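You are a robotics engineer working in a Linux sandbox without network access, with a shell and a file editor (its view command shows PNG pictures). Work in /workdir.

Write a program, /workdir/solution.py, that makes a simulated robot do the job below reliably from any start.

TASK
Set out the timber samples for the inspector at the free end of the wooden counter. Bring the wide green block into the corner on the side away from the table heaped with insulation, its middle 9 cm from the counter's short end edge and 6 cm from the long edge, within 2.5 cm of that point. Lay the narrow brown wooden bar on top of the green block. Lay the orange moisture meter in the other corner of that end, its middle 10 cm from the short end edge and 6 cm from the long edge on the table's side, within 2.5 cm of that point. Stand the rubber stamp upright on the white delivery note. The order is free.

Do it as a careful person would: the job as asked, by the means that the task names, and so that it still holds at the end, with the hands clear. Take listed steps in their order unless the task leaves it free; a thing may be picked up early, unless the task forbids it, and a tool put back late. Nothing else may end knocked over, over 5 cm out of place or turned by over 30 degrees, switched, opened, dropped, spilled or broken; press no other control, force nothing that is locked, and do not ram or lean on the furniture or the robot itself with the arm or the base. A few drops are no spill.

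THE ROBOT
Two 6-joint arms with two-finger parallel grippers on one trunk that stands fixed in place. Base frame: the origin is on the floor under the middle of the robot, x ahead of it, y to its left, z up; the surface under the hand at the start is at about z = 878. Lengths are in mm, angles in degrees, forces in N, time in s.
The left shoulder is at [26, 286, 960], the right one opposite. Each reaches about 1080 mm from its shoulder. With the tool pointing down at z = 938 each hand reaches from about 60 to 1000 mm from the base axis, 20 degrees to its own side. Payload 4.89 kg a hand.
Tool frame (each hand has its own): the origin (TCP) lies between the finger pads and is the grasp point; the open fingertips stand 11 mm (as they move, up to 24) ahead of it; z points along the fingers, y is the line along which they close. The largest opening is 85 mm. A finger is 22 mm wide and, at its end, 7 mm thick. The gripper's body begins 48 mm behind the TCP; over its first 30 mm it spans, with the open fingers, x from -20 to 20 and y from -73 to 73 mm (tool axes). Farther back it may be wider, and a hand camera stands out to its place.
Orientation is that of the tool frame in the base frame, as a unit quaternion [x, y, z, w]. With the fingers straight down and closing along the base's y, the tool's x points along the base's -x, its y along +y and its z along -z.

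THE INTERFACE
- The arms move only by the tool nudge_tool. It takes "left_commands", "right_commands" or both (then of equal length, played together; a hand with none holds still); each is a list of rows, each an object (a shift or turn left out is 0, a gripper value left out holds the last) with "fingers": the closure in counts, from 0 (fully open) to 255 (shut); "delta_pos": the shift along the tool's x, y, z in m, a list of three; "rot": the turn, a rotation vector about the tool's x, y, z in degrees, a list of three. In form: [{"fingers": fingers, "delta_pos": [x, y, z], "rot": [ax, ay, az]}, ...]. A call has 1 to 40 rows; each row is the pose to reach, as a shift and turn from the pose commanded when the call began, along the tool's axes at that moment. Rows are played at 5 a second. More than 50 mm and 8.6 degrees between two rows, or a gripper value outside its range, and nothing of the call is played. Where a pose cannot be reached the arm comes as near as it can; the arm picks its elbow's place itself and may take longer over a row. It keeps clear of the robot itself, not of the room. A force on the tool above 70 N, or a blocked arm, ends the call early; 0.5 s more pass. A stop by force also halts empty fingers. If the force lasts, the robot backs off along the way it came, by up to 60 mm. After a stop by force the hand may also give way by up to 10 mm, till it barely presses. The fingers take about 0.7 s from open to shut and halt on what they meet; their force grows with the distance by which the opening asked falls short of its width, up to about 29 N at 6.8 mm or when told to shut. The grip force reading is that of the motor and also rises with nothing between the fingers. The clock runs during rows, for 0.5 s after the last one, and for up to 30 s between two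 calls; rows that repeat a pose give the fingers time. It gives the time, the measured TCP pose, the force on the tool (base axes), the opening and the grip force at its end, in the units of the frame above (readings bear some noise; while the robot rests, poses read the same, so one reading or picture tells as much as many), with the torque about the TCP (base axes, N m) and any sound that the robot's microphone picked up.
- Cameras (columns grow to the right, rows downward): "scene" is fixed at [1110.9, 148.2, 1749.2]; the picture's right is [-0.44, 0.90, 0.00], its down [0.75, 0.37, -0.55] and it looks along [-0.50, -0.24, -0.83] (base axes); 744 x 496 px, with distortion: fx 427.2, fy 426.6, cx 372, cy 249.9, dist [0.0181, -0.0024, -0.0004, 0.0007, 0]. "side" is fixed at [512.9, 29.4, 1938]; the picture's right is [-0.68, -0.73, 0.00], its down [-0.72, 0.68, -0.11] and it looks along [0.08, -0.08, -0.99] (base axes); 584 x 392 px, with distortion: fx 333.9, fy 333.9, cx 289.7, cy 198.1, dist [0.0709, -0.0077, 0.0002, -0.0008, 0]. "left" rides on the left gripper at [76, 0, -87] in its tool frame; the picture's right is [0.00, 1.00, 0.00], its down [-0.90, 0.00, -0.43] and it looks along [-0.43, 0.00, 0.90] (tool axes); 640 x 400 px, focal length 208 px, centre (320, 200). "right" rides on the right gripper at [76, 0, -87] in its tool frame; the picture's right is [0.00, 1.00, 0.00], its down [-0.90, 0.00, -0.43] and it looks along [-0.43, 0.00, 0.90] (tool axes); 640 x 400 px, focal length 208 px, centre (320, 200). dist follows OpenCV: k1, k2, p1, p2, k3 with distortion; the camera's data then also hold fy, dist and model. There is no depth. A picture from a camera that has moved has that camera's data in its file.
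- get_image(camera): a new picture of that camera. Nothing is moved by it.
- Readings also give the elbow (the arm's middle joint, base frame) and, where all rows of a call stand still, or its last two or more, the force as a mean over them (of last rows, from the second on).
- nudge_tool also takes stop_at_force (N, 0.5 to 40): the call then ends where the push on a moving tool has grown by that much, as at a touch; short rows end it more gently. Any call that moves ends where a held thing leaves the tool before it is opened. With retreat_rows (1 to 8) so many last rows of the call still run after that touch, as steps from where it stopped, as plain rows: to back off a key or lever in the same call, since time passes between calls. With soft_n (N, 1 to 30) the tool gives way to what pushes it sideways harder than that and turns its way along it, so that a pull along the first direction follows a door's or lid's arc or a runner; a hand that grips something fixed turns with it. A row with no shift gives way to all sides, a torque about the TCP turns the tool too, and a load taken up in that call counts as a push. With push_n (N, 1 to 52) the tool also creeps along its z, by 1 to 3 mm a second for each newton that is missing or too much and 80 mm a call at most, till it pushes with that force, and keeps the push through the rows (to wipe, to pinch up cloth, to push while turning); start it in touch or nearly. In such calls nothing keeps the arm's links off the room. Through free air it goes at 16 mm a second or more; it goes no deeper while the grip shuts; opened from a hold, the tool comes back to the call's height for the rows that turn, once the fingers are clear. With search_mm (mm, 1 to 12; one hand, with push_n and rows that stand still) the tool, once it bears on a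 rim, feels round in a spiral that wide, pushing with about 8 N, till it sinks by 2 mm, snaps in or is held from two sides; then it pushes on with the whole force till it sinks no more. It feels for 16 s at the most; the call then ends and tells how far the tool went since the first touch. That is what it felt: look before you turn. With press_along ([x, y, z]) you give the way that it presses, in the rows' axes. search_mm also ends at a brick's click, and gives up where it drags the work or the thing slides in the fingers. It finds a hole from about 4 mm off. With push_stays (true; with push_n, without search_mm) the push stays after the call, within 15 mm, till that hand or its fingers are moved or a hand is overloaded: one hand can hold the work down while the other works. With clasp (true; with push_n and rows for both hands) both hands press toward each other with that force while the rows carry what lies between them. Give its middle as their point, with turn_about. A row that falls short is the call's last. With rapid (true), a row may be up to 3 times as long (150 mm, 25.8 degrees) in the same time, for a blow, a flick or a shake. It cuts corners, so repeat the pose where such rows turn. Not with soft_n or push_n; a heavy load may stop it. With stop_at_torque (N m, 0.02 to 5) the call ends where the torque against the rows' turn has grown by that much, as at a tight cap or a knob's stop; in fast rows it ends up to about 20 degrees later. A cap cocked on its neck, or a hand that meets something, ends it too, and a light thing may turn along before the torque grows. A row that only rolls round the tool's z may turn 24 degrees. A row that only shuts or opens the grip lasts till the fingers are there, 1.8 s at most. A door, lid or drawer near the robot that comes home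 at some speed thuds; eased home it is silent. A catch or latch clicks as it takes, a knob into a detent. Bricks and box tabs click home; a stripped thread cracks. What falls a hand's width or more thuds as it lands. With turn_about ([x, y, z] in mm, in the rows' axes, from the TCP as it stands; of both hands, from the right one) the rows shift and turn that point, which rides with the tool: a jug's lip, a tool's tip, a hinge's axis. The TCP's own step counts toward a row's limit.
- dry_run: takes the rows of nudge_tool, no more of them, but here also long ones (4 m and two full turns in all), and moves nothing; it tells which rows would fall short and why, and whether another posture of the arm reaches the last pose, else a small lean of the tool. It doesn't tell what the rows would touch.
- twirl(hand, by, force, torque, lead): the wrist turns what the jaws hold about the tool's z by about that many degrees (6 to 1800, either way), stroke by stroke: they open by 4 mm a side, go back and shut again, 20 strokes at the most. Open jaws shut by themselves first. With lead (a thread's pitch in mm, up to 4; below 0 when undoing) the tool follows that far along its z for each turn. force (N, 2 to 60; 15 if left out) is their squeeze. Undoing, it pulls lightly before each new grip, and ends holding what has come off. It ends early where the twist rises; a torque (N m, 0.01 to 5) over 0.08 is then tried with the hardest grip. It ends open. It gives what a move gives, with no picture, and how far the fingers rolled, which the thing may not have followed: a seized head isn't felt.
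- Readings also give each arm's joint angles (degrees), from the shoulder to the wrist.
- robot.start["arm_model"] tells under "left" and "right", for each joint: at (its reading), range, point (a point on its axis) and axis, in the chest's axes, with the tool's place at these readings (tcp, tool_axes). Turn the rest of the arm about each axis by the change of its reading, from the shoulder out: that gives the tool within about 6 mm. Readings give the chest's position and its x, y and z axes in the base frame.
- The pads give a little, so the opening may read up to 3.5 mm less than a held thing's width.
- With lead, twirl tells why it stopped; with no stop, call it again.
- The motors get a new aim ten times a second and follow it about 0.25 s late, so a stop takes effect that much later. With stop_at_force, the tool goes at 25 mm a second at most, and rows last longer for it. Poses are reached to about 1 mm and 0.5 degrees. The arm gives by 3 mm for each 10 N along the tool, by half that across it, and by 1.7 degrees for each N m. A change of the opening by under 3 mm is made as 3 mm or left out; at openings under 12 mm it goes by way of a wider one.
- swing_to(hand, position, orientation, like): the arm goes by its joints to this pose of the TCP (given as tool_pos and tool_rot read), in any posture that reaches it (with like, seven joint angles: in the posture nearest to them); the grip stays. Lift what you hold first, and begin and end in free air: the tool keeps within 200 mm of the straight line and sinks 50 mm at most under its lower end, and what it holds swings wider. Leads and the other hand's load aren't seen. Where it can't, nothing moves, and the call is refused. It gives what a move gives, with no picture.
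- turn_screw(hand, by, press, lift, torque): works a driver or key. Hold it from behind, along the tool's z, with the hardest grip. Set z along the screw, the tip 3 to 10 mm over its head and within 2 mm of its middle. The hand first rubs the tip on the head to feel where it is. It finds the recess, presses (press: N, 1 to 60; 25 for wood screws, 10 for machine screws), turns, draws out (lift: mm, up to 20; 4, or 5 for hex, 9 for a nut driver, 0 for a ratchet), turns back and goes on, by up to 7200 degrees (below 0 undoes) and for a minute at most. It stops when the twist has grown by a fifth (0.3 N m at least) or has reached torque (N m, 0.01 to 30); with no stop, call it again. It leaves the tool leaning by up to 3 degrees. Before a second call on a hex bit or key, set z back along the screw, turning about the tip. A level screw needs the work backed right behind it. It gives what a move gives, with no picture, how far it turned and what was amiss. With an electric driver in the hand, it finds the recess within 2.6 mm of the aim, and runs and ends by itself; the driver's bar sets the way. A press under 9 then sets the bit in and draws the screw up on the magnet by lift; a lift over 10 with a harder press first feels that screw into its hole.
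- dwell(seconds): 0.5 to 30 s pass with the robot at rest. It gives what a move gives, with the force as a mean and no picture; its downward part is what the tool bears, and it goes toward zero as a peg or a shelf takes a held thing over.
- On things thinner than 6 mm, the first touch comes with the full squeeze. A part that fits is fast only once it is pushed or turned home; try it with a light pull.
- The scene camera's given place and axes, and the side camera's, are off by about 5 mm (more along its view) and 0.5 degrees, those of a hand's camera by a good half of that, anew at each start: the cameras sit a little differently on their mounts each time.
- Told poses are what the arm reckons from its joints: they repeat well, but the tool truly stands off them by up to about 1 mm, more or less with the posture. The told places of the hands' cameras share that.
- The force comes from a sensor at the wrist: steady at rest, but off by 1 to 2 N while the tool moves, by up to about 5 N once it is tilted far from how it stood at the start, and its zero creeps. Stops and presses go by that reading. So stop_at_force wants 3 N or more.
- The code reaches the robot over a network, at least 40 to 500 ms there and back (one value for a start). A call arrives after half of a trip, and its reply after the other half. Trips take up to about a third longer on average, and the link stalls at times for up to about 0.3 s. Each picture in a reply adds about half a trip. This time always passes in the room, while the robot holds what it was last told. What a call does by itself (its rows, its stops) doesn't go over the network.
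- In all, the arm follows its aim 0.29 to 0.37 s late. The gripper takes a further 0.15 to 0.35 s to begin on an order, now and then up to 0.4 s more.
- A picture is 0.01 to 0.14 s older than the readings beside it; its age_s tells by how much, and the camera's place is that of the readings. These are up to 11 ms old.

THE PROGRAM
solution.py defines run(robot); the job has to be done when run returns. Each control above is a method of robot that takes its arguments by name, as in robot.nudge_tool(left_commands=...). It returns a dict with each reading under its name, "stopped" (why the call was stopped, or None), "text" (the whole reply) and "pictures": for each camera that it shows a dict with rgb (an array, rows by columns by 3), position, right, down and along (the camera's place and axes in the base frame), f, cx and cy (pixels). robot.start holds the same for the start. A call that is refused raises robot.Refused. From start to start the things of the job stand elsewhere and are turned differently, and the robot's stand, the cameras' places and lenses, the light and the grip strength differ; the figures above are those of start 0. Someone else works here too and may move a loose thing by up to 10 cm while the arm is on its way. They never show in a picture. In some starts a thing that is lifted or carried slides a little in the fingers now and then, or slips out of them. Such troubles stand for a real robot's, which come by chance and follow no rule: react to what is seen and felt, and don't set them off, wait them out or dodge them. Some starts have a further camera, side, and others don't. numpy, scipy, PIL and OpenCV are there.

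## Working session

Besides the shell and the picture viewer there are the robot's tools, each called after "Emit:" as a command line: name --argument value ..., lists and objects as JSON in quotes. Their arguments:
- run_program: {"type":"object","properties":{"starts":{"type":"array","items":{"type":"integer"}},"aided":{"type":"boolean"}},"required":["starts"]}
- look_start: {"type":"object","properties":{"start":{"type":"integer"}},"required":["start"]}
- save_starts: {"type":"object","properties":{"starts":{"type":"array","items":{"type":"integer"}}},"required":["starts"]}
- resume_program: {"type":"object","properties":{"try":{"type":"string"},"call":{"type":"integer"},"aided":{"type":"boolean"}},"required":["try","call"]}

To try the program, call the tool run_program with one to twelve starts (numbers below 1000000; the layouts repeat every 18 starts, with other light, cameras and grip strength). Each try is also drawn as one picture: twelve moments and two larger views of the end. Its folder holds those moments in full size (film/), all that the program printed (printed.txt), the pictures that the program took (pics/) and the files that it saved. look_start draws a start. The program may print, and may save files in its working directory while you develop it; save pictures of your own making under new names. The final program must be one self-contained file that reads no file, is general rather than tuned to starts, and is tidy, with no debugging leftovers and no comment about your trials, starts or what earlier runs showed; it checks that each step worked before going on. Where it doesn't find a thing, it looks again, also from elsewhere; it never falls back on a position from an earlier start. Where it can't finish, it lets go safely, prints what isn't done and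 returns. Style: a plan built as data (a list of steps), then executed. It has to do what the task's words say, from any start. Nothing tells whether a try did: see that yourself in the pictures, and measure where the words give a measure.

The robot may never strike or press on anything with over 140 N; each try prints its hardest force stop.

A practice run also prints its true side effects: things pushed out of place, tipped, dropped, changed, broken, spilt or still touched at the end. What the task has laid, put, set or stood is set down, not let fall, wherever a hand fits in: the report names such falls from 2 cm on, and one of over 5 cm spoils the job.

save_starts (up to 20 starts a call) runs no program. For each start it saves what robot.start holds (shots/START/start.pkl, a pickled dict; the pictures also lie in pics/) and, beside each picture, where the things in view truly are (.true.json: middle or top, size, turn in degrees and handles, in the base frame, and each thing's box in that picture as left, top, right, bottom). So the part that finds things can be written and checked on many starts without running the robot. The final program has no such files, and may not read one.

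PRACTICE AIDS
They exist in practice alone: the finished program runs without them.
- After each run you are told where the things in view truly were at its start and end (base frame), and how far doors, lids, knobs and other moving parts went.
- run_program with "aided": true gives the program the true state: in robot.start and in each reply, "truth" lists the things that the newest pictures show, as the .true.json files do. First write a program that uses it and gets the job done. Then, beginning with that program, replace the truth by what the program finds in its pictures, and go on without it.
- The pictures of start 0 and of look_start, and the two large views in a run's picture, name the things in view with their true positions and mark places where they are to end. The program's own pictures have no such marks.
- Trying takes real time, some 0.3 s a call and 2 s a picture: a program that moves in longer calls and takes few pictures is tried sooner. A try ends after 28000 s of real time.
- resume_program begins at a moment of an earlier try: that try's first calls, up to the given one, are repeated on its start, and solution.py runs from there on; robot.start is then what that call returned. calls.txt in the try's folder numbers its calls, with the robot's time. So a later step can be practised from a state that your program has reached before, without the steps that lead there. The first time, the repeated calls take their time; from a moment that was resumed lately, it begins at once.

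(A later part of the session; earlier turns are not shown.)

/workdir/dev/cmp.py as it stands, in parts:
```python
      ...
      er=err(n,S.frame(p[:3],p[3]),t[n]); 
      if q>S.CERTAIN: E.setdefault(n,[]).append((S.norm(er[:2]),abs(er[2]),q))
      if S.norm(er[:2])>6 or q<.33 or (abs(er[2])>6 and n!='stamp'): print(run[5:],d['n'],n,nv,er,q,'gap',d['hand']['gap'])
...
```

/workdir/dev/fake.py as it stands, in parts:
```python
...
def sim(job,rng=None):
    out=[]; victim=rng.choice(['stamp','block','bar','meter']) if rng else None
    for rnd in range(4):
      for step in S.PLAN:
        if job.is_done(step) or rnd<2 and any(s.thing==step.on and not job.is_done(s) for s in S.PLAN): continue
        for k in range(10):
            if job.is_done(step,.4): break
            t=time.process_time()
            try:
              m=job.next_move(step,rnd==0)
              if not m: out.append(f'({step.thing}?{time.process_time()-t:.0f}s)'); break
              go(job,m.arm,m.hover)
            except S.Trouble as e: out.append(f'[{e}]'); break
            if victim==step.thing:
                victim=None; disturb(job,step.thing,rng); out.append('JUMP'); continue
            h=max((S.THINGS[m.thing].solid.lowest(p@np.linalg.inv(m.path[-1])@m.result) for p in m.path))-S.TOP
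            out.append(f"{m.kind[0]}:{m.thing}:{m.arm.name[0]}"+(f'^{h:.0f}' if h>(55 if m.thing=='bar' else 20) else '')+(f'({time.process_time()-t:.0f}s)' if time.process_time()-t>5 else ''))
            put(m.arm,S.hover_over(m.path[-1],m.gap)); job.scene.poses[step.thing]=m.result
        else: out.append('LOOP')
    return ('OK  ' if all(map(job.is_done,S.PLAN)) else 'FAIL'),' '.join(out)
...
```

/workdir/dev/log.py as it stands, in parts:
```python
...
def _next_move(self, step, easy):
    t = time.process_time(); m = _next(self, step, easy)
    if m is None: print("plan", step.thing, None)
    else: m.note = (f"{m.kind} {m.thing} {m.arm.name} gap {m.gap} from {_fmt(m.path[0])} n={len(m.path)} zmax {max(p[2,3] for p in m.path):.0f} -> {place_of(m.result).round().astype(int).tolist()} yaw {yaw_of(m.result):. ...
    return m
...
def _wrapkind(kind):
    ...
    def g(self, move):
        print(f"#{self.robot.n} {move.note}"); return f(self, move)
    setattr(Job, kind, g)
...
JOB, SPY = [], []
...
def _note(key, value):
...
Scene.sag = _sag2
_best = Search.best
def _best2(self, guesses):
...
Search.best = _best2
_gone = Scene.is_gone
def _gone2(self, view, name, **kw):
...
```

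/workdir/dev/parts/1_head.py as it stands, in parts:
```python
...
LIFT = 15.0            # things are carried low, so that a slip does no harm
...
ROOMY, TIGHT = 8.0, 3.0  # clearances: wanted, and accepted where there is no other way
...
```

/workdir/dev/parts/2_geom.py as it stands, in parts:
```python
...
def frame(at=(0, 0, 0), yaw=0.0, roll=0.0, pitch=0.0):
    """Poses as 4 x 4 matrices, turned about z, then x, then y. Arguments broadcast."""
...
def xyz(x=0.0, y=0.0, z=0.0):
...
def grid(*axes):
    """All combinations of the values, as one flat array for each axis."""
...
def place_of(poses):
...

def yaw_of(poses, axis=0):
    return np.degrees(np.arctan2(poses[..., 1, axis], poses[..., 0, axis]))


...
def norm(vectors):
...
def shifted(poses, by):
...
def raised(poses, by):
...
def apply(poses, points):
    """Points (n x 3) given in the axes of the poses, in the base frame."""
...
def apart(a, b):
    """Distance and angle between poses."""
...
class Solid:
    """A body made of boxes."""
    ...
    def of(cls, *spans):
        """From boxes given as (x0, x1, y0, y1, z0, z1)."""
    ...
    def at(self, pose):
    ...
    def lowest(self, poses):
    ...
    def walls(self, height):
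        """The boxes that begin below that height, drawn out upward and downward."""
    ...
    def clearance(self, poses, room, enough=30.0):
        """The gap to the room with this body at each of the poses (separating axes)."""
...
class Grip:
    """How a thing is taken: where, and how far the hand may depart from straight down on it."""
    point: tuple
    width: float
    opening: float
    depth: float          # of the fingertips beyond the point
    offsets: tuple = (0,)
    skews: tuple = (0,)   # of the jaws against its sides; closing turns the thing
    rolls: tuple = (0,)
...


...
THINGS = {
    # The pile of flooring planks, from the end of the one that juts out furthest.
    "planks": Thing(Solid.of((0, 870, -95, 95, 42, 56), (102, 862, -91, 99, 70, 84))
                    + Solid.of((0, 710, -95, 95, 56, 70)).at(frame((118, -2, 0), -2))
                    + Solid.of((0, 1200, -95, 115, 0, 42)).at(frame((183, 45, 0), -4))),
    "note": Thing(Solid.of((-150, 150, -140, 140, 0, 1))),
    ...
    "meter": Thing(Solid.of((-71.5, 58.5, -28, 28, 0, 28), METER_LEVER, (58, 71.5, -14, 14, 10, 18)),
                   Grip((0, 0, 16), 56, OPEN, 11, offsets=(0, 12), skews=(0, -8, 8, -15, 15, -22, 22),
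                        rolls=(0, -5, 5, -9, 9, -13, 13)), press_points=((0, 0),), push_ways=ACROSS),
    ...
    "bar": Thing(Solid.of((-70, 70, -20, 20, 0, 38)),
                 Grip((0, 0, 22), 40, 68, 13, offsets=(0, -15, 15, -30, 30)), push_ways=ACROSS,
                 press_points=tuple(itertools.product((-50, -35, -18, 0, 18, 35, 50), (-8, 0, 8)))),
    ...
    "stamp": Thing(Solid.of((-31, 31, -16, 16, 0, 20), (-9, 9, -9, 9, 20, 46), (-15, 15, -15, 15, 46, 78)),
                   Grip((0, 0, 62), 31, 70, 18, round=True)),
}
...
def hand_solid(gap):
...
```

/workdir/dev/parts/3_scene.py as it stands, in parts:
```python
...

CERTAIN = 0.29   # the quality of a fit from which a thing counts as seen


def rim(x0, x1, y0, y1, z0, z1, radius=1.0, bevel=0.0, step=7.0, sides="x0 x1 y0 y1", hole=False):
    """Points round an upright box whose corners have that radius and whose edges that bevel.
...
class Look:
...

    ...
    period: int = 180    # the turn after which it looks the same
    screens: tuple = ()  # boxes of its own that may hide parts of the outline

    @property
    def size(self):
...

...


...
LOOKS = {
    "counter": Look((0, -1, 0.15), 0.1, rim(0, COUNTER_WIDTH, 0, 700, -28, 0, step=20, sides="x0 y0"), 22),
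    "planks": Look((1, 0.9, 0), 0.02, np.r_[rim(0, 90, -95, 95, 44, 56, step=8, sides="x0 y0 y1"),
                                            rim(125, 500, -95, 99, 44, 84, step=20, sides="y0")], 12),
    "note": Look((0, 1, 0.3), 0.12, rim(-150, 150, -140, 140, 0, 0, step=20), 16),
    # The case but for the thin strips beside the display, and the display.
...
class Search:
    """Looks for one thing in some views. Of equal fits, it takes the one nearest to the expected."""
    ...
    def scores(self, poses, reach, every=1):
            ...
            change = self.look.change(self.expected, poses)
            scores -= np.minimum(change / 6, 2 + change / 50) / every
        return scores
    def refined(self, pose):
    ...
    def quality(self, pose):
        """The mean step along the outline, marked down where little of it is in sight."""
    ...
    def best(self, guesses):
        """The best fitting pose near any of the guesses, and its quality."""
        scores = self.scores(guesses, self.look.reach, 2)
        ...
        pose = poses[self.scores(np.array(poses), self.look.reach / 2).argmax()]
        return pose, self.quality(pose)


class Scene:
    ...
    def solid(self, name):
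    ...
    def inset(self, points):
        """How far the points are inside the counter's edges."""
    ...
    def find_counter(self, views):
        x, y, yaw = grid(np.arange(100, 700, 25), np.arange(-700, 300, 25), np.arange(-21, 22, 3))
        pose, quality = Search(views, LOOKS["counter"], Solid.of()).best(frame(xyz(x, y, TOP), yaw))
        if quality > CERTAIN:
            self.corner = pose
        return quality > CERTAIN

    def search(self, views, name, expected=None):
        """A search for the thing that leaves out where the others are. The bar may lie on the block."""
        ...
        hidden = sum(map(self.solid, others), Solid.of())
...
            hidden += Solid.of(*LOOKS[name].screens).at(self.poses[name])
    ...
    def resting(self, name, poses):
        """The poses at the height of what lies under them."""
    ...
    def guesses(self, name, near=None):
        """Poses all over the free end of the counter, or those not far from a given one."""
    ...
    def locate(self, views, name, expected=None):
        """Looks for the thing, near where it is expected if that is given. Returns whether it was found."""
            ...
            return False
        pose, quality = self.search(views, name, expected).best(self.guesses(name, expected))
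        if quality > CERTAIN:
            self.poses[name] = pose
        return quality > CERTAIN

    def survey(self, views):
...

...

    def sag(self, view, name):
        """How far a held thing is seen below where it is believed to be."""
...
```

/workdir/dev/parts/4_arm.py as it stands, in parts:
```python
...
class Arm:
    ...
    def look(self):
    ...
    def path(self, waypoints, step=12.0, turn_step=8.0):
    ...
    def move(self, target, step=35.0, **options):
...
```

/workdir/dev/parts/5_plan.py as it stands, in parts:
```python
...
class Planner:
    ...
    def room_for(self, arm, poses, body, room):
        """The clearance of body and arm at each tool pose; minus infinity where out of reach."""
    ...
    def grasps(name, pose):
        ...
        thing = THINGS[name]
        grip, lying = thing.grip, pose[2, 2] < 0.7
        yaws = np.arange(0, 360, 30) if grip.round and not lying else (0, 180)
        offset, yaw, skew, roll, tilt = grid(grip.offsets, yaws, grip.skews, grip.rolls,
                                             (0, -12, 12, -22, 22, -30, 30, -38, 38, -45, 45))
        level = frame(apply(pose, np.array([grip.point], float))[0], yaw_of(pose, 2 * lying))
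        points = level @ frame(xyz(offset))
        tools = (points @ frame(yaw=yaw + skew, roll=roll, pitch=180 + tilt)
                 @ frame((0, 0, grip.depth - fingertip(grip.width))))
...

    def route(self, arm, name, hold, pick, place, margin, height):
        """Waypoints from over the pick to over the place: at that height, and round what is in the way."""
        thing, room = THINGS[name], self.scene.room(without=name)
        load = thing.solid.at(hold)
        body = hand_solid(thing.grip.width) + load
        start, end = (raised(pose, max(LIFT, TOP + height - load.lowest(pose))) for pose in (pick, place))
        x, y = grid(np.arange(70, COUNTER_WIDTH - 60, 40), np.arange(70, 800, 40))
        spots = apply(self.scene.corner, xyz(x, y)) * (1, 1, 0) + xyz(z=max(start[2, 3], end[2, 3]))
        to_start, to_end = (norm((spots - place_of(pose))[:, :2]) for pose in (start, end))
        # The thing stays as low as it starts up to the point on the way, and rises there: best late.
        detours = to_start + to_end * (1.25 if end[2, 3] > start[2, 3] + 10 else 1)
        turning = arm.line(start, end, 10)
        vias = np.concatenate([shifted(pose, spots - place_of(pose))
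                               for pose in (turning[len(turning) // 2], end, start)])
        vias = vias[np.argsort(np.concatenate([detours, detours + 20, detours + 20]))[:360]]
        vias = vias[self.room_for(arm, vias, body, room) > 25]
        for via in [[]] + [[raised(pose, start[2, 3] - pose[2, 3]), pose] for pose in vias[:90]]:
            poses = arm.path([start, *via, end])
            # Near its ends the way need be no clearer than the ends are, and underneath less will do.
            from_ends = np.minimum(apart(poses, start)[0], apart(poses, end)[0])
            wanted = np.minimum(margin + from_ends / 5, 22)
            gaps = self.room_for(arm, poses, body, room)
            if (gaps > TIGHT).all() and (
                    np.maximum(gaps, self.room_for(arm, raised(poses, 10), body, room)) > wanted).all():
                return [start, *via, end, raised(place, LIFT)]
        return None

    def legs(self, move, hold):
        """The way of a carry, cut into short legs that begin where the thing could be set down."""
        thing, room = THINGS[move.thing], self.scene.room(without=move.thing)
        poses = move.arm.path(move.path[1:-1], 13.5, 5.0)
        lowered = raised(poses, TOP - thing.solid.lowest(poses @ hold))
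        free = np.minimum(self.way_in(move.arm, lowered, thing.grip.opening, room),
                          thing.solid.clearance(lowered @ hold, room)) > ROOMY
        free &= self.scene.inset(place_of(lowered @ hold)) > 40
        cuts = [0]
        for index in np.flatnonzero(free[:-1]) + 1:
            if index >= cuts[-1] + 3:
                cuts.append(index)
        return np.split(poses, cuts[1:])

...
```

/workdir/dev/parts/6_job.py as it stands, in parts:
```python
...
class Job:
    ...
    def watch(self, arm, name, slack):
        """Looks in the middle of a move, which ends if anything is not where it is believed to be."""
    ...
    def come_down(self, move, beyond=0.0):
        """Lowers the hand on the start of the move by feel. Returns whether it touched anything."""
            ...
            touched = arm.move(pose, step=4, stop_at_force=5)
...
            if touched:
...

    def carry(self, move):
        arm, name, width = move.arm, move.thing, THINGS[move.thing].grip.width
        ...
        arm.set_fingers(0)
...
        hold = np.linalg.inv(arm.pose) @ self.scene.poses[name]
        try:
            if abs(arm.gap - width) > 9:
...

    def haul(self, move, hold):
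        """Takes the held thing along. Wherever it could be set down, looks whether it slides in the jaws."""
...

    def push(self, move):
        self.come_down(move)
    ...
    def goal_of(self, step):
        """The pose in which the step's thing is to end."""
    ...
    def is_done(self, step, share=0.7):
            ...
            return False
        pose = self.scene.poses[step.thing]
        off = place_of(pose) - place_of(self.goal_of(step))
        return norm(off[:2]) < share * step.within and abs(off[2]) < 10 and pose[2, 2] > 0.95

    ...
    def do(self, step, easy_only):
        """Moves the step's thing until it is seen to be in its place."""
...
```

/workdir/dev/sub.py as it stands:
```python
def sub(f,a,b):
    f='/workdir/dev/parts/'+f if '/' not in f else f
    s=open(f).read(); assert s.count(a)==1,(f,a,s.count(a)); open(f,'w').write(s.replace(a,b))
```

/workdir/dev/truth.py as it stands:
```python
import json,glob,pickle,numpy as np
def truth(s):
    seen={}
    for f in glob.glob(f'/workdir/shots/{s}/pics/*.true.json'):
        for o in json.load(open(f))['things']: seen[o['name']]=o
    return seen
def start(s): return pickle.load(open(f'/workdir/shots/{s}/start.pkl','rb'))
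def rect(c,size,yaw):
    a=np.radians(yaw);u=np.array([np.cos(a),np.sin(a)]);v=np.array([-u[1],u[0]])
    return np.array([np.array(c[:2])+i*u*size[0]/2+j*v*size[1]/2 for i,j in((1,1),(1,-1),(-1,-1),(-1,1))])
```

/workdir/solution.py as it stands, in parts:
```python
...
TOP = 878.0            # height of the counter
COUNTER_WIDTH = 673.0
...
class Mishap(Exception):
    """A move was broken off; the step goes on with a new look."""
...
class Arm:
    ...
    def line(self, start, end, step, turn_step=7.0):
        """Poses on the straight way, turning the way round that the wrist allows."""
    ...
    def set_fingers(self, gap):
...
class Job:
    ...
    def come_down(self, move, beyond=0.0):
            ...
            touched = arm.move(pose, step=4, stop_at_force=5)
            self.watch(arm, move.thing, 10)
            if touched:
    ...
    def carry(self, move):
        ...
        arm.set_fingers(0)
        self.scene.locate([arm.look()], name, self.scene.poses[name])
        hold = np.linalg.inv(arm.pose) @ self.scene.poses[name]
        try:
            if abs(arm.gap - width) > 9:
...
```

```bash
cd /workdir && cat > /tmp/e.py <<'E'
from sub import sub
sub('3_scene.py','2 + change / SLOPE','2 + change / 50')
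sub('3_scene.py','if name in self.poses and MASK:','if name in self.poses:')
sub('3_scene.py','''    def sag(self, view, name):''','''    def refine(self, view, name):
        """Measures a thing that is known to be within a few millimetres of its believed place."""
        self.poses[name] = self.search([view], name, self.poses[name]).refined(self.poses[name])

    def sag(self, view, name):''')
a=open('/workdir/dev/parts/6_job.py').read()
print(a[a.index('    def carry'):a.index('    def haul')])
sub('6_job.py','''        self.scene.locate([arm.look()], name, self.scene.poses[name])
        hold = np.linalg.inv(arm.pose) @ self.scene.poses[name]
''','''        planned_hold = np.linalg.inv(move.path[-1]) @ move.result
        self.scene.poses[name] = self.scene.resting(name, arm.pose @ planned_hold)
        self.scene.refine(arm.look(), name)
        hold = np.linalg.inv(arm.pose) @ self.scene.poses[name]
''')
sub('6_job.py','self.watch(arm, move.thing, 10)','self.watch(arm, move.thing, 12)')
E
dev/py /tmp/e.py; grep -n "SLOPE\|MASK" dev/parts/*
```

```text
    def carry(self, move):
        arm, name, width = move.arm, move.thing, THINGS[move.thing].grip.width
        self.come_down(move)
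        arm.set_fingers(0)
        self.scene.locate([arm.look()], name, self.scene.poses[name])
        hold = np.linalg.inv(arm.pose) @ self.scene.poses[name]
        try:
            if abs(arm.gap - width) > 9:
                raise Mishap(f"the jaws closed to {arm.gap:.0f} mm")
            self.haul(move, hold)
        finally:
            height = THINGS[name].solid.lowest(arm.pose @ hold) - TOP
            if arm.gap > width - 9 and height > 2:
                # Down until something bears it.
                arm.move(raised(arm.pose, -height - 5), step=2.5, stop_at_force=4)
            self.scene.poses[name] = self.scene.resting(name, arm.pose @ hold)
            arm.set_fingers(move.gap)
```

```bash
cd /workdir && cat > /tmp/e.py <<'E'
from sub import sub
def between(f,a,b):
    s=open('/workdir/dev/parts/'+f).read(); return s[s.index(a):s.index(b)]
sub('3_scene.py',between('3_scene.py','    def refine(self, view','    def sag(self'),'')
sub('6_job.py',between('6_job.py','    def carry(self','    def haul(self'),'''    def carry(self, move):
        self.come_down(move)
        try:
            hold = self.take(move)
            try:
                self.haul(move, hold)
            finally:
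                self.set_down(move, hold)
        finally:
            move.arm.set_fingers(move.gap)

    def take(self, move):
        """Shuts the jaws on the thing. Returns its pose in the tool, as seen."""
        arm, name = move.arm, move.thing
        arm.set_fingers(0)
        if abs(arm.gap - THINGS[name].grip.width) > 9:
            raise Mishap(f"the jaws closed to {arm.gap:.0f} mm")
        planned = np.linalg.inv(move.path[-1]) @ move.result
        self.scene.poses[name] = self.scene.resting(name, arm.pose @ planned)
        self.watch(arm, name, 20)
        return np.linalg.inv(arm.pose) @ self.scene.poses[name]

''')
sub('6_job.py','''    def push(self, move):''','''    def set_down(self, move, hold):
        """Lowers what is still held until something bears it."""
        arm, thing = move.arm, THINGS[move.thing]
        height = thing.solid.lowest(arm.pose @ hold) - TOP
        if arm.gap > thing.grip.width - 9 and height > 2:
            arm.move(raised(arm.pose, -height - 5), step=2.5, stop_at_force=4)
        self.scene.poses[move.thing] = self.scene.resting(move.thing, arm.pose @ hold)

    def push(self, move):''')
sub('6_job.py',' and abs(off[2]) < 10 and pose[2, 2] > 0.95',' and abs(off[2]) < 10')
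sub('6_job.py','''        pose = self.scene.poses[step.thing]
        off = place_of(pose) - place_of(self.goal_of(step))''','''        off = place_of(self.scene.poses[step.thing]) - place_of(self.goal_of(step))''')
# no lying things
sub('5_plan.py','''        grip, lying = thing.grip, pose[2, 2] < 0.7
        yaws = np.arange(0, 360, 30) if grip.round and not lying else (0, 180)
''','''        grip = thing.grip
        yaws = np.arange(0, 360, 30 if grip.round else 180)
''')
sub('5_plan.py','''        level = frame(apply(pose, np.array([grip.point], float))[0], yaw_of(pose, 2 * lying))
        points = level @ frame(xyz(offset))
''','''        points = pose @ frame(xyz(offset, 0, grip.height))
''')
sub('2_geom.py','''    point: tuple
    width: float
    opening: float
    depth: float          # of the fingertips beyond the point
    offsets: tuple = (0,)
''','''    height: float
    width: float
    opening: float
    depth: float          # of the fingertips beyond that height
    offsets: tuple = (0,)   # along its length
''')
for a,b in (('(0, 0, 16)','16'),('(0, 0, 22)','22'),('(0, 0, 62)','62')): sub('2_geom.py','Grip('+a,'Grip('+b)
sub('2_geom.py','''def yaw_of(poses, axis=0):
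    return np.degrees(np.arctan2(poses[..., 1, axis], poses[..., 0, axis]))''','''def yaw_of(poses):
    return np.degrees(np.arctan2(poses[..., 1, 0], poses[..., 0, 0]))''')
# broadside onto the block
sub('5_plan.py',between('5_plan.py','        x, y = grid(np.arange(70, COUNTER_WIDTH - 60, 40)','        vias = vias[self.room_for'),'''        climbs = end[2, 3] > start[2, 3] + 10
        end = raised(end, 7 * climbs)
        x, y = grid(np.arange(70, COUNTER_WIDTH - 60, 40), np.arange(70, 800, 40))
        spots = apply(self.scene.corner, xyz(x, y)) * (1, 1, 0) + xyz(z=max(start[2, 3], end[2, 3]))
        to_start, to_end = (norm((spots - place_of(pose))[:, :2]) for pose in (start, end))
        turning = arm.line(start, end, 10)
        vias = np.concatenate([shifted(pose, spots - place_of(pose))
                               for pose in (end, turning[len(turning) // 2], start)])
        detours, turn_costs = to_start + to_end, (20, 0, 20)
        if climbs:
            # It rises at the point on the way: best late and broadside to the edge it goes over,
            # so that it would not lodge on that edge if it slipped.
            detours += to_end / 2 + 2 * np.abs((spots - place_of(end)) @ (end @ hold)[:3, 0])
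            turn_costs = (0, 100, 100)
        vias = vias[np.argsort(np.add.outer(turn_costs, detours), axis=None)[:360]]
''')
sub('5_plan.py','''        cuts = [0]
        for index in np.flatnonzero(free[:-1]) + 1:
            if index >= cuts[-1] + 3:
''','''        # Legs are shorter over the note, which a sagging load would drag along.
        over_note = thing.solid.clearance(lowered @ hold, self.scene.solid("note").walls(TOP + 1)) < 0
        cuts = [0]
        for index in np.flatnonzero(free[:-1]) + 1:
            if index >= cuts[-1] + (2 if over_note[index] else 3):
''')
# per-look threshold
sub('3_scene.py','''CERTAIN = 0.29   # the quality of a fit from which a thing counts as seen


''','')
sub('3_scene.py','''    screens: tuple = ()  # boxes of its own that may hide parts of the outline
''','''    screens: tuple = ()  # boxes of its own that may hide parts of the outline
    certain: float = 0.29   # the quality of a fit from which it counts as seen
''')
sub('3_scene.py','step=20, sides="y0")], 12),','step=20, sides="y0")], 12, certain=0.22),')
sub('3_scene.py','''        """The best fitting pose near any of the guesses, and its quality."""''','''        """The best fitting pose near any of the guesses, or None if even that fits badly."""''')
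sub('3_scene.py','''        return pose, self.quality(pose)
''','''        return pose if self.quality(pose) > self.look.certain else None
''')
sub('3_scene.py','''        pose, quality = Search(views, LOOKS["counter"], Solid.of()).best(frame(xyz(x, y, TOP), yaw))
        if quality > CERTAIN:
            self.corner = pose
        return quality > CERTAIN
''','''        pose = Search(views, LOOKS["counter"], Solid.of()).best(frame(xyz(x, y, TOP), yaw))
        if pose is not None:
            self.corner = pose
        return pose is not None
''')
sub('3_scene.py','''        pose, quality = self.search(views, name, expected).best(self.guesses(name, expected))
        if quality > CERTAIN:
            self.poses[name] = pose
        return quality > CERTAIN
''','''        pose = self.search(views, name, expected).best(self.guesses(name, expected))
        if pose is not None:
            self.poses[name] = pose
        return pose is not None
''')
s=open('/workdir/dev/log.py').read()
a=s[s.index('_best = Search.best'):s.index('_gone = Scene')]
s=s.replace(a,'''_quality = Search.quality
def _quality2(self, p):
    q = _quality(self, p); n = [k for k in LOOKS if LOOKS[k] is self.look][0]
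    _note("fits", [n, len(self.images), [*place_of(p).round(1), round(yaw_of(p), 1)], round(float(q), 2)])
    if q < self.look.certain and len(self.images) > 1: print("   WEAK", SPY[0].n, n, round(float(q), 2))
    return q
Search.quality = _quality2
''').replace("if m is None: print(\"plan\", step.thing, None)\n    else:","if m:").replace('print(f"#{self.robot.n} {move.note}")','_note("move", move.note); print(f"#{self.robot.n} {move.kind} {move.thing} {move.arm.name[0]}")')
open('/workdir/dev/log.py','w').write(s)
s=open('/workdir/dev/cmp.py').read().replace('S.CERTAIN','S.LOOKS[n].certain'); open('/workdir/dev/cmp.py','w').write(s)
E
dev/py /tmp/e.py && dev/build.sh && python3 -m pyflakes solution.py 2>&1 | head; awk 'length>110' solution.py | wc -l; time dev/py dev/fake.py 0
```

```text
python3.13: No module named pyflakes
7
0 0 OK   c:stamp:l p:block:r c:bar:l^60 c:meter:l c:meter:r
1 0 OK   c:stamp:r d:block:r p:block:r p:block:r (bar?0s) c:meter:r d:bar:r c:bar:l^60
2 0 OK   c:stamp:r d:block:l p:block:r c:bar:l^60 c:meter:l
4 0 OK   c:stamp:r p:block:r p:block:r c:bar:l^60 c:meter:r
5 0 OK   c:stamp:r p:block:r p:block:r c:bar:l^60 c:meter:r
6 0 OK   c:stamp:r d:block:l p:block:r c:bar:l^60 c:meter:l c:meter:r
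3 0 OK   c:stamp:l d:block:l p:block:l d:block:l p:block:r c:bar:l^60 c:meter:l
7 0 OK   c:stamp:r d:block:l p:block:r c:bar:l^60 c:meter:l c:meter:r
9 0 OK   c:stamp:r p:block:l p:block:r c:bar:l^60 c:meter:l
8 0 OK   c:stamp:l d:block:l p:block:r p:block:r (bar?2s) c:meter:r c:bar:l^60
10 0 OK   c:stamp:l d:block:l p:block:r (bar?0s) c:meter:r d:bar:l p:bar:l c:bar:l
11 0 OK   c:stamp:r d:block:l p:block:r (bar?2s) c:meter:l c:bar:l
12 0 OK   c:stamp:l d:block:r (bar?0s) c:meter:l c:meter:r d:bar:l c:bar:l
13 0 OK   c:stamp:r d:block:l p:block:r c:bar:l^60 c:meter:l c:meter:r
14 0 OK   c:stamp:l d:block:l p:block:r c:bar:l^60 c:meter:l c:meter:r
16 0 OK   c:stamp:r d:block:l p:block:r c:bar:l^60 c:meter:r
15 0 OK   c:stamp:l d:block:l p:block:r (bar?2s) c:meter:r c:bar:l
17 0 OK   c:stamp:r d:block:l p:block:r (bar?0s) c:meter:l d:bar:l c:bar:r
real	0m35.059s
user	1m3.715s
sys	0m0.810s
```

```bash
cd /workdir && cat > /tmp/e.py <<'E'
from sub import sub
def between(f,a,b):
    s=open('/workdir/dev/parts/'+f).read(); return s[s.index(a):s.index(b)]
sub('5_plan.py',between('5_plan.py','    def route(self','    def legs(self'),'''    def route(self, arm, name, hold, pick, place, margin, height):
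        """Waypoints from over the pick to over the place: at that height, and round what is in the way."""
        thing, room = THINGS[name], self.scene.room(without=name)
        load = thing.solid.at(hold)
        body = hand_solid(thing.grip.width) + load

        def is_clear(*waypoints):
            # Near its ends a way need be no clearer than the ends are, and underneath less will do.
            poses = arm.path(waypoints)
            from_ends = np.minimum(apart(poses, waypoints[0])[0], apart(poses, waypoints[-1])[0])
            gaps = self.room_for(arm, poses, body, room)
            return (gaps > TIGHT).all() and (np.maximum(gaps, self.room_for(arm, raised(poses, 10), body, room))
                                             > np.minimum(margin + from_ends / 5, 22)).all()

        start, end = (raised(pose, max(LIFT, TOP + height - load.lowest(pose))) for pose in (pick, place))
        finish = [raised(place, LIFT)]
        if end[2, 3] > start[2, 3] + 10:
            # It rises only beside what it is laid on, best broadside: if it slips, it then falls flat.
            over = raised(end, 7)
            besides = over @ hold @ frame(xyz((0, 0, 0, 0, 185, -185), (100, -100, 130, -130, 0, 0)))
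            for beside in besides[self.scene.inset(place_of(besides)) > 40] @ np.linalg.inv(hold):
                end = raised(beside, start[2, 3] - beside[2, 3])
                if is_clear(end, beside, over):
                    finish = [beside, over, *finish]
                    break
            else:
                return None
        x, y = grid(np.arange(70, COUNTER_WIDTH - 60, 40), np.arange(70, 800, 40))
        spots = apply(self.scene.corner, xyz(x, y)) * (1, 1, 0) + xyz(z=max(start[2, 3], end[2, 3]))
        detours = norm(spots - place_of(start)) + norm(spots - place_of(end))
        turning = arm.line(start, end, 10)
        vias = np.concatenate([shifted(pose, spots - place_of(pose))
                               for pose in (turning[len(turning) // 2], end, start)])
        vias = vias[np.argsort(np.r_[detours, detours + 20, detours + 20])[:360]]
        vias = vias[self.room_for(arm, vias, body, room) > 25]
        for via in [[], *vias[:90, None]]:
            if is_clear(start, *via, end):
                return [start, *via, end, *finish]
        return None

''')
E
dev/py /tmp/e.py && sed -i "s/h>(55 if m.thing=='bar' else 20) else '')/h>(61 if m.thing=='bar' else 20) else '')+('HIGH' if m.kind=='carry' and m.path[1][2,3]-m.path[0][2,3]>20 else '')/" dev/fake.py && time dev/py dev/fake.py 0
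```

```text
0 0 OK   c:stamp:l p:block:r c:bar:l c:meter:l c:meter:r
2 0 OK   c:stamp:r d:block:l p:block:r c:bar:l c:meter:l
1 0 OK   c:stamp:r d:block:r p:block:r p:block:r (bar?0s) c:meter:r d:bar:r c:bar:l
4 0 OK   c:stamp:r p:block:r p:block:r c:bar:l c:meter:r
5 0 OK   c:stamp:r p:block:r p:block:r c:bar:l c:meter:r
3 0 OK   c:stamp:l d:block:l p:block:l d:block:l p:block:r c:bar:l c:meter:l
6 0 OK   c:stamp:r d:block:l p:block:r c:bar:l c:meter:l c:meter:r
7 0 OK   c:stamp:r d:block:l p:block:r c:bar:l c:meter:l c:meter:r
9 0 OK   c:stamp:r p:block:l p:block:r c:bar:l c:meter:l
8 0 OK   c:stamp:l d:block:l p:block:r p:block:r (bar?1s) c:meter:r c:bar:l
11 0 OK   c:stamp:r d:block:l p:block:r c:bar:l c:meter:l
10 0 OK   c:stamp:l d:block:l p:block:r (bar?0s) c:meter:r d:bar:l p:bar:l c:bar:l
12 0 OK   c:stamp:l d:block:r (bar?0s) c:meter:l c:meter:r d:bar:l c:bar:l
13 0 OK   c:stamp:r d:block:l p:block:r c:bar:l c:meter:l c:meter:r
15 0 OK   c:stamp:l d:block:l p:block:r c:bar:l c:meter:r
14 0 OK   c:stamp:l d:block:l p:block:r c:bar:l c:meter:l c:meter:r
16 0 OK   c:stamp:r d:block:l p:block:r c:bar:l c:meter:r
17 0 OK   c:stamp:r d:block:l p:block:r (bar?0s) c:meter:l d:bar:l c:bar:r
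real	0m24.422s
user	0m47.294s
sys	0m0.599s
```

```bash
cd /workdir && awk 'length>108 {print FILENAME": "FNR": "$0}' dev/parts/*.py; sed -n '/^@dataclass/,/^def step_across/p' dev/parts/3_scene.py
```

```text
dev/parts/2_geom.py: 182:     body = Solid.of((-20, 20, -wide, wide, -105, -48), (-40, 40, -42, 42, -190, -72), (40, 100, -24, 24, -118, -76))
dev/parts/3_scene.py: 49:                                             rim(125, 500, -95, 99, 44, 84, step=20, sides="y0")], 12, certain=0.22),
dev/parts/3_scene.py: 59:     "stamp": Look((1, 0.3, 0), 0.06, np.r_[rim(-30.6, 30.6, -14.8, 14.8, 0, 17.8, radius=2, bevel=4.7, step=5),
dev/parts/3_scene.py: 60:                                            rim(-15.4, 15.4, -15.4, 15.4, 64, 68.4, radius=15.4, bevel=2.2, step=5)], 5),
dev/parts/3_scene.py: 112:             inner, outer = (view.pixels(apply(tool, points - self.offsets[:, None])) for points in self.edges)
dev/parts/3_scene.py: 137:             inner, outer = (view.pixels(points + (outline[:, 6:] + way * reach) * across) for way in (-1, 1))
dev/parts/4_arm.py: 20:         self.upper, self.fore = (norm(np.cross(points[j] - points[i], axes[1])) for i, j in ((1, 3), (3, 4)))
dev/parts/4_arm.py: 57:         rise = np.arctan2(high, far) + np.arccos(np.clip((a * a + span ** 2 - b * b) / (2 * a * span), -1, 1))
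dev/parts/5_plan.py: 126:         x, y, yaw = grid(np.arange(100, COUNTER_WIDTH - 90, 45), np.arange(100, 800, 45), np.arange(0, 360, 30))
dev/parts/5_plan.py: 185:             return (gaps > TIGHT).all() and (np.maximum(gaps, self.room_for(arm, raised(poses, 10), body, room))
dev/parts/5_plan.py: 251:         ways = [w for w in itertools.product((-1, 0, 1), repeat=2) if any(w) and (halves[1] > 40 or not w[1])]
dev/parts/5_plan.py: 254:             costs = (norm(points[:, :2] * (0.25, 0.5)) + np.abs(tilt) + 3 * np.maximum(20 - gaps, 0) + yaw % 90 / 5
dev/parts/5_plan.py: 312:         risk = (np.maximum(15 - gaps, 0) / 2 + np.maximum(12 - paper, 0) + np.maximum(50 - inset, 0) / 10)[good]
dev/parts/6_job.py: 131:         """Takes the held thing along. Wherever it could be set down, looks whether it slides in the jaws."""
@dataclass
class Look:
    """How a thing shows: by a step in tint across its outline.

    A tint weighs log(red / green), log(blue / green) and log(green), so its steps
    depend neither on the exposure nor on the colour cast.
    """
    tint: tuple
    step: float
    outline: np.ndarray
    reach: float = 7.0   # how far off a first guess may be
    period: int = 180    # the turn after which it looks the same
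    screens: tuple = ()  # boxes of its own that may hide parts of the outline
    certain: float = 0.29   # the quality of a fit from which it counts as seen

    @property
    def size(self):
        return norm(self.outline[:, :2]).max()

    def change(self, old, new):
        """How far the thing's ends have moved between these poses."""
        distance, angle = apart(old, new)
        return np.hypot(distance, np.radians(wrap(angle, self.period)) * min(self.size, 100))


METER_CASE = rim(-71.4, 58.5, -27.9, 27.9, 0.3, 27.2, radius=9.7, bevel=7.7)

LOOKS = {
    "counter": Look((0, -1, 0.15), 0.1, rim(0, COUNTER_WIDTH, 0, 700, -28, 0, step=20, sides="x0 y0"), 22),
    "planks": Look((1, 0.9, 0), 0.02, np.r_[rim(0, 90, -95, 95, 44, 56, step=8, sides="x0 y0 y1"),
                                            rim(125, 500, -95, 99, 44, 84, step=20, sides="y0")], 12, certain=0.22),
    "note": Look((0, 1, 0.3), 0.12, rim(-150, 150, -140, 140, 0, 0, step=20), 16),
    # The case but for the thin strips beside the display, and the display.
    "meter": Look((1, -0.5, 0), 0.15, np.r_[METER_CASE[np.abs(METER_CASE[:, 0] - 23.5) > 18],
                                            rim(9, 38, -23, 23, 28, 28, sides="x0 x1", hole=True)],
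                  period=360, screens=(METER_LEVER,)),
    "block": Look((-1, -0.7, 0), 0.06, rim(-80, 80, -44.5, 44.5, 0, 38, step=8)),
    # Its ends are splintered and pale, all but their upper edges.
    "bar": Look((1, 0.45, 0.02), 0.06, np.r_[rim(-70, 70, -20, 20, 2, 36, sides="y0 y1"),
                                             rim(-71, 71, -20, 20, 32.5, 36, step=4, sides="x0 x1")]),
    "stamp": Look((1, 0.3, 0), 0.06, np.r_[rim(-30.6, 30.6, -14.8, 14.8, 0, 17.8, radius=2, bevel=4.7, step=5),
                                           rim(-15.4, 15.4, -15.4, 15.4, 64, 68.4, radius=15.4, bevel=2.2, step=5)], 5),
}


def step_across(image, inner, outer, clear):
```

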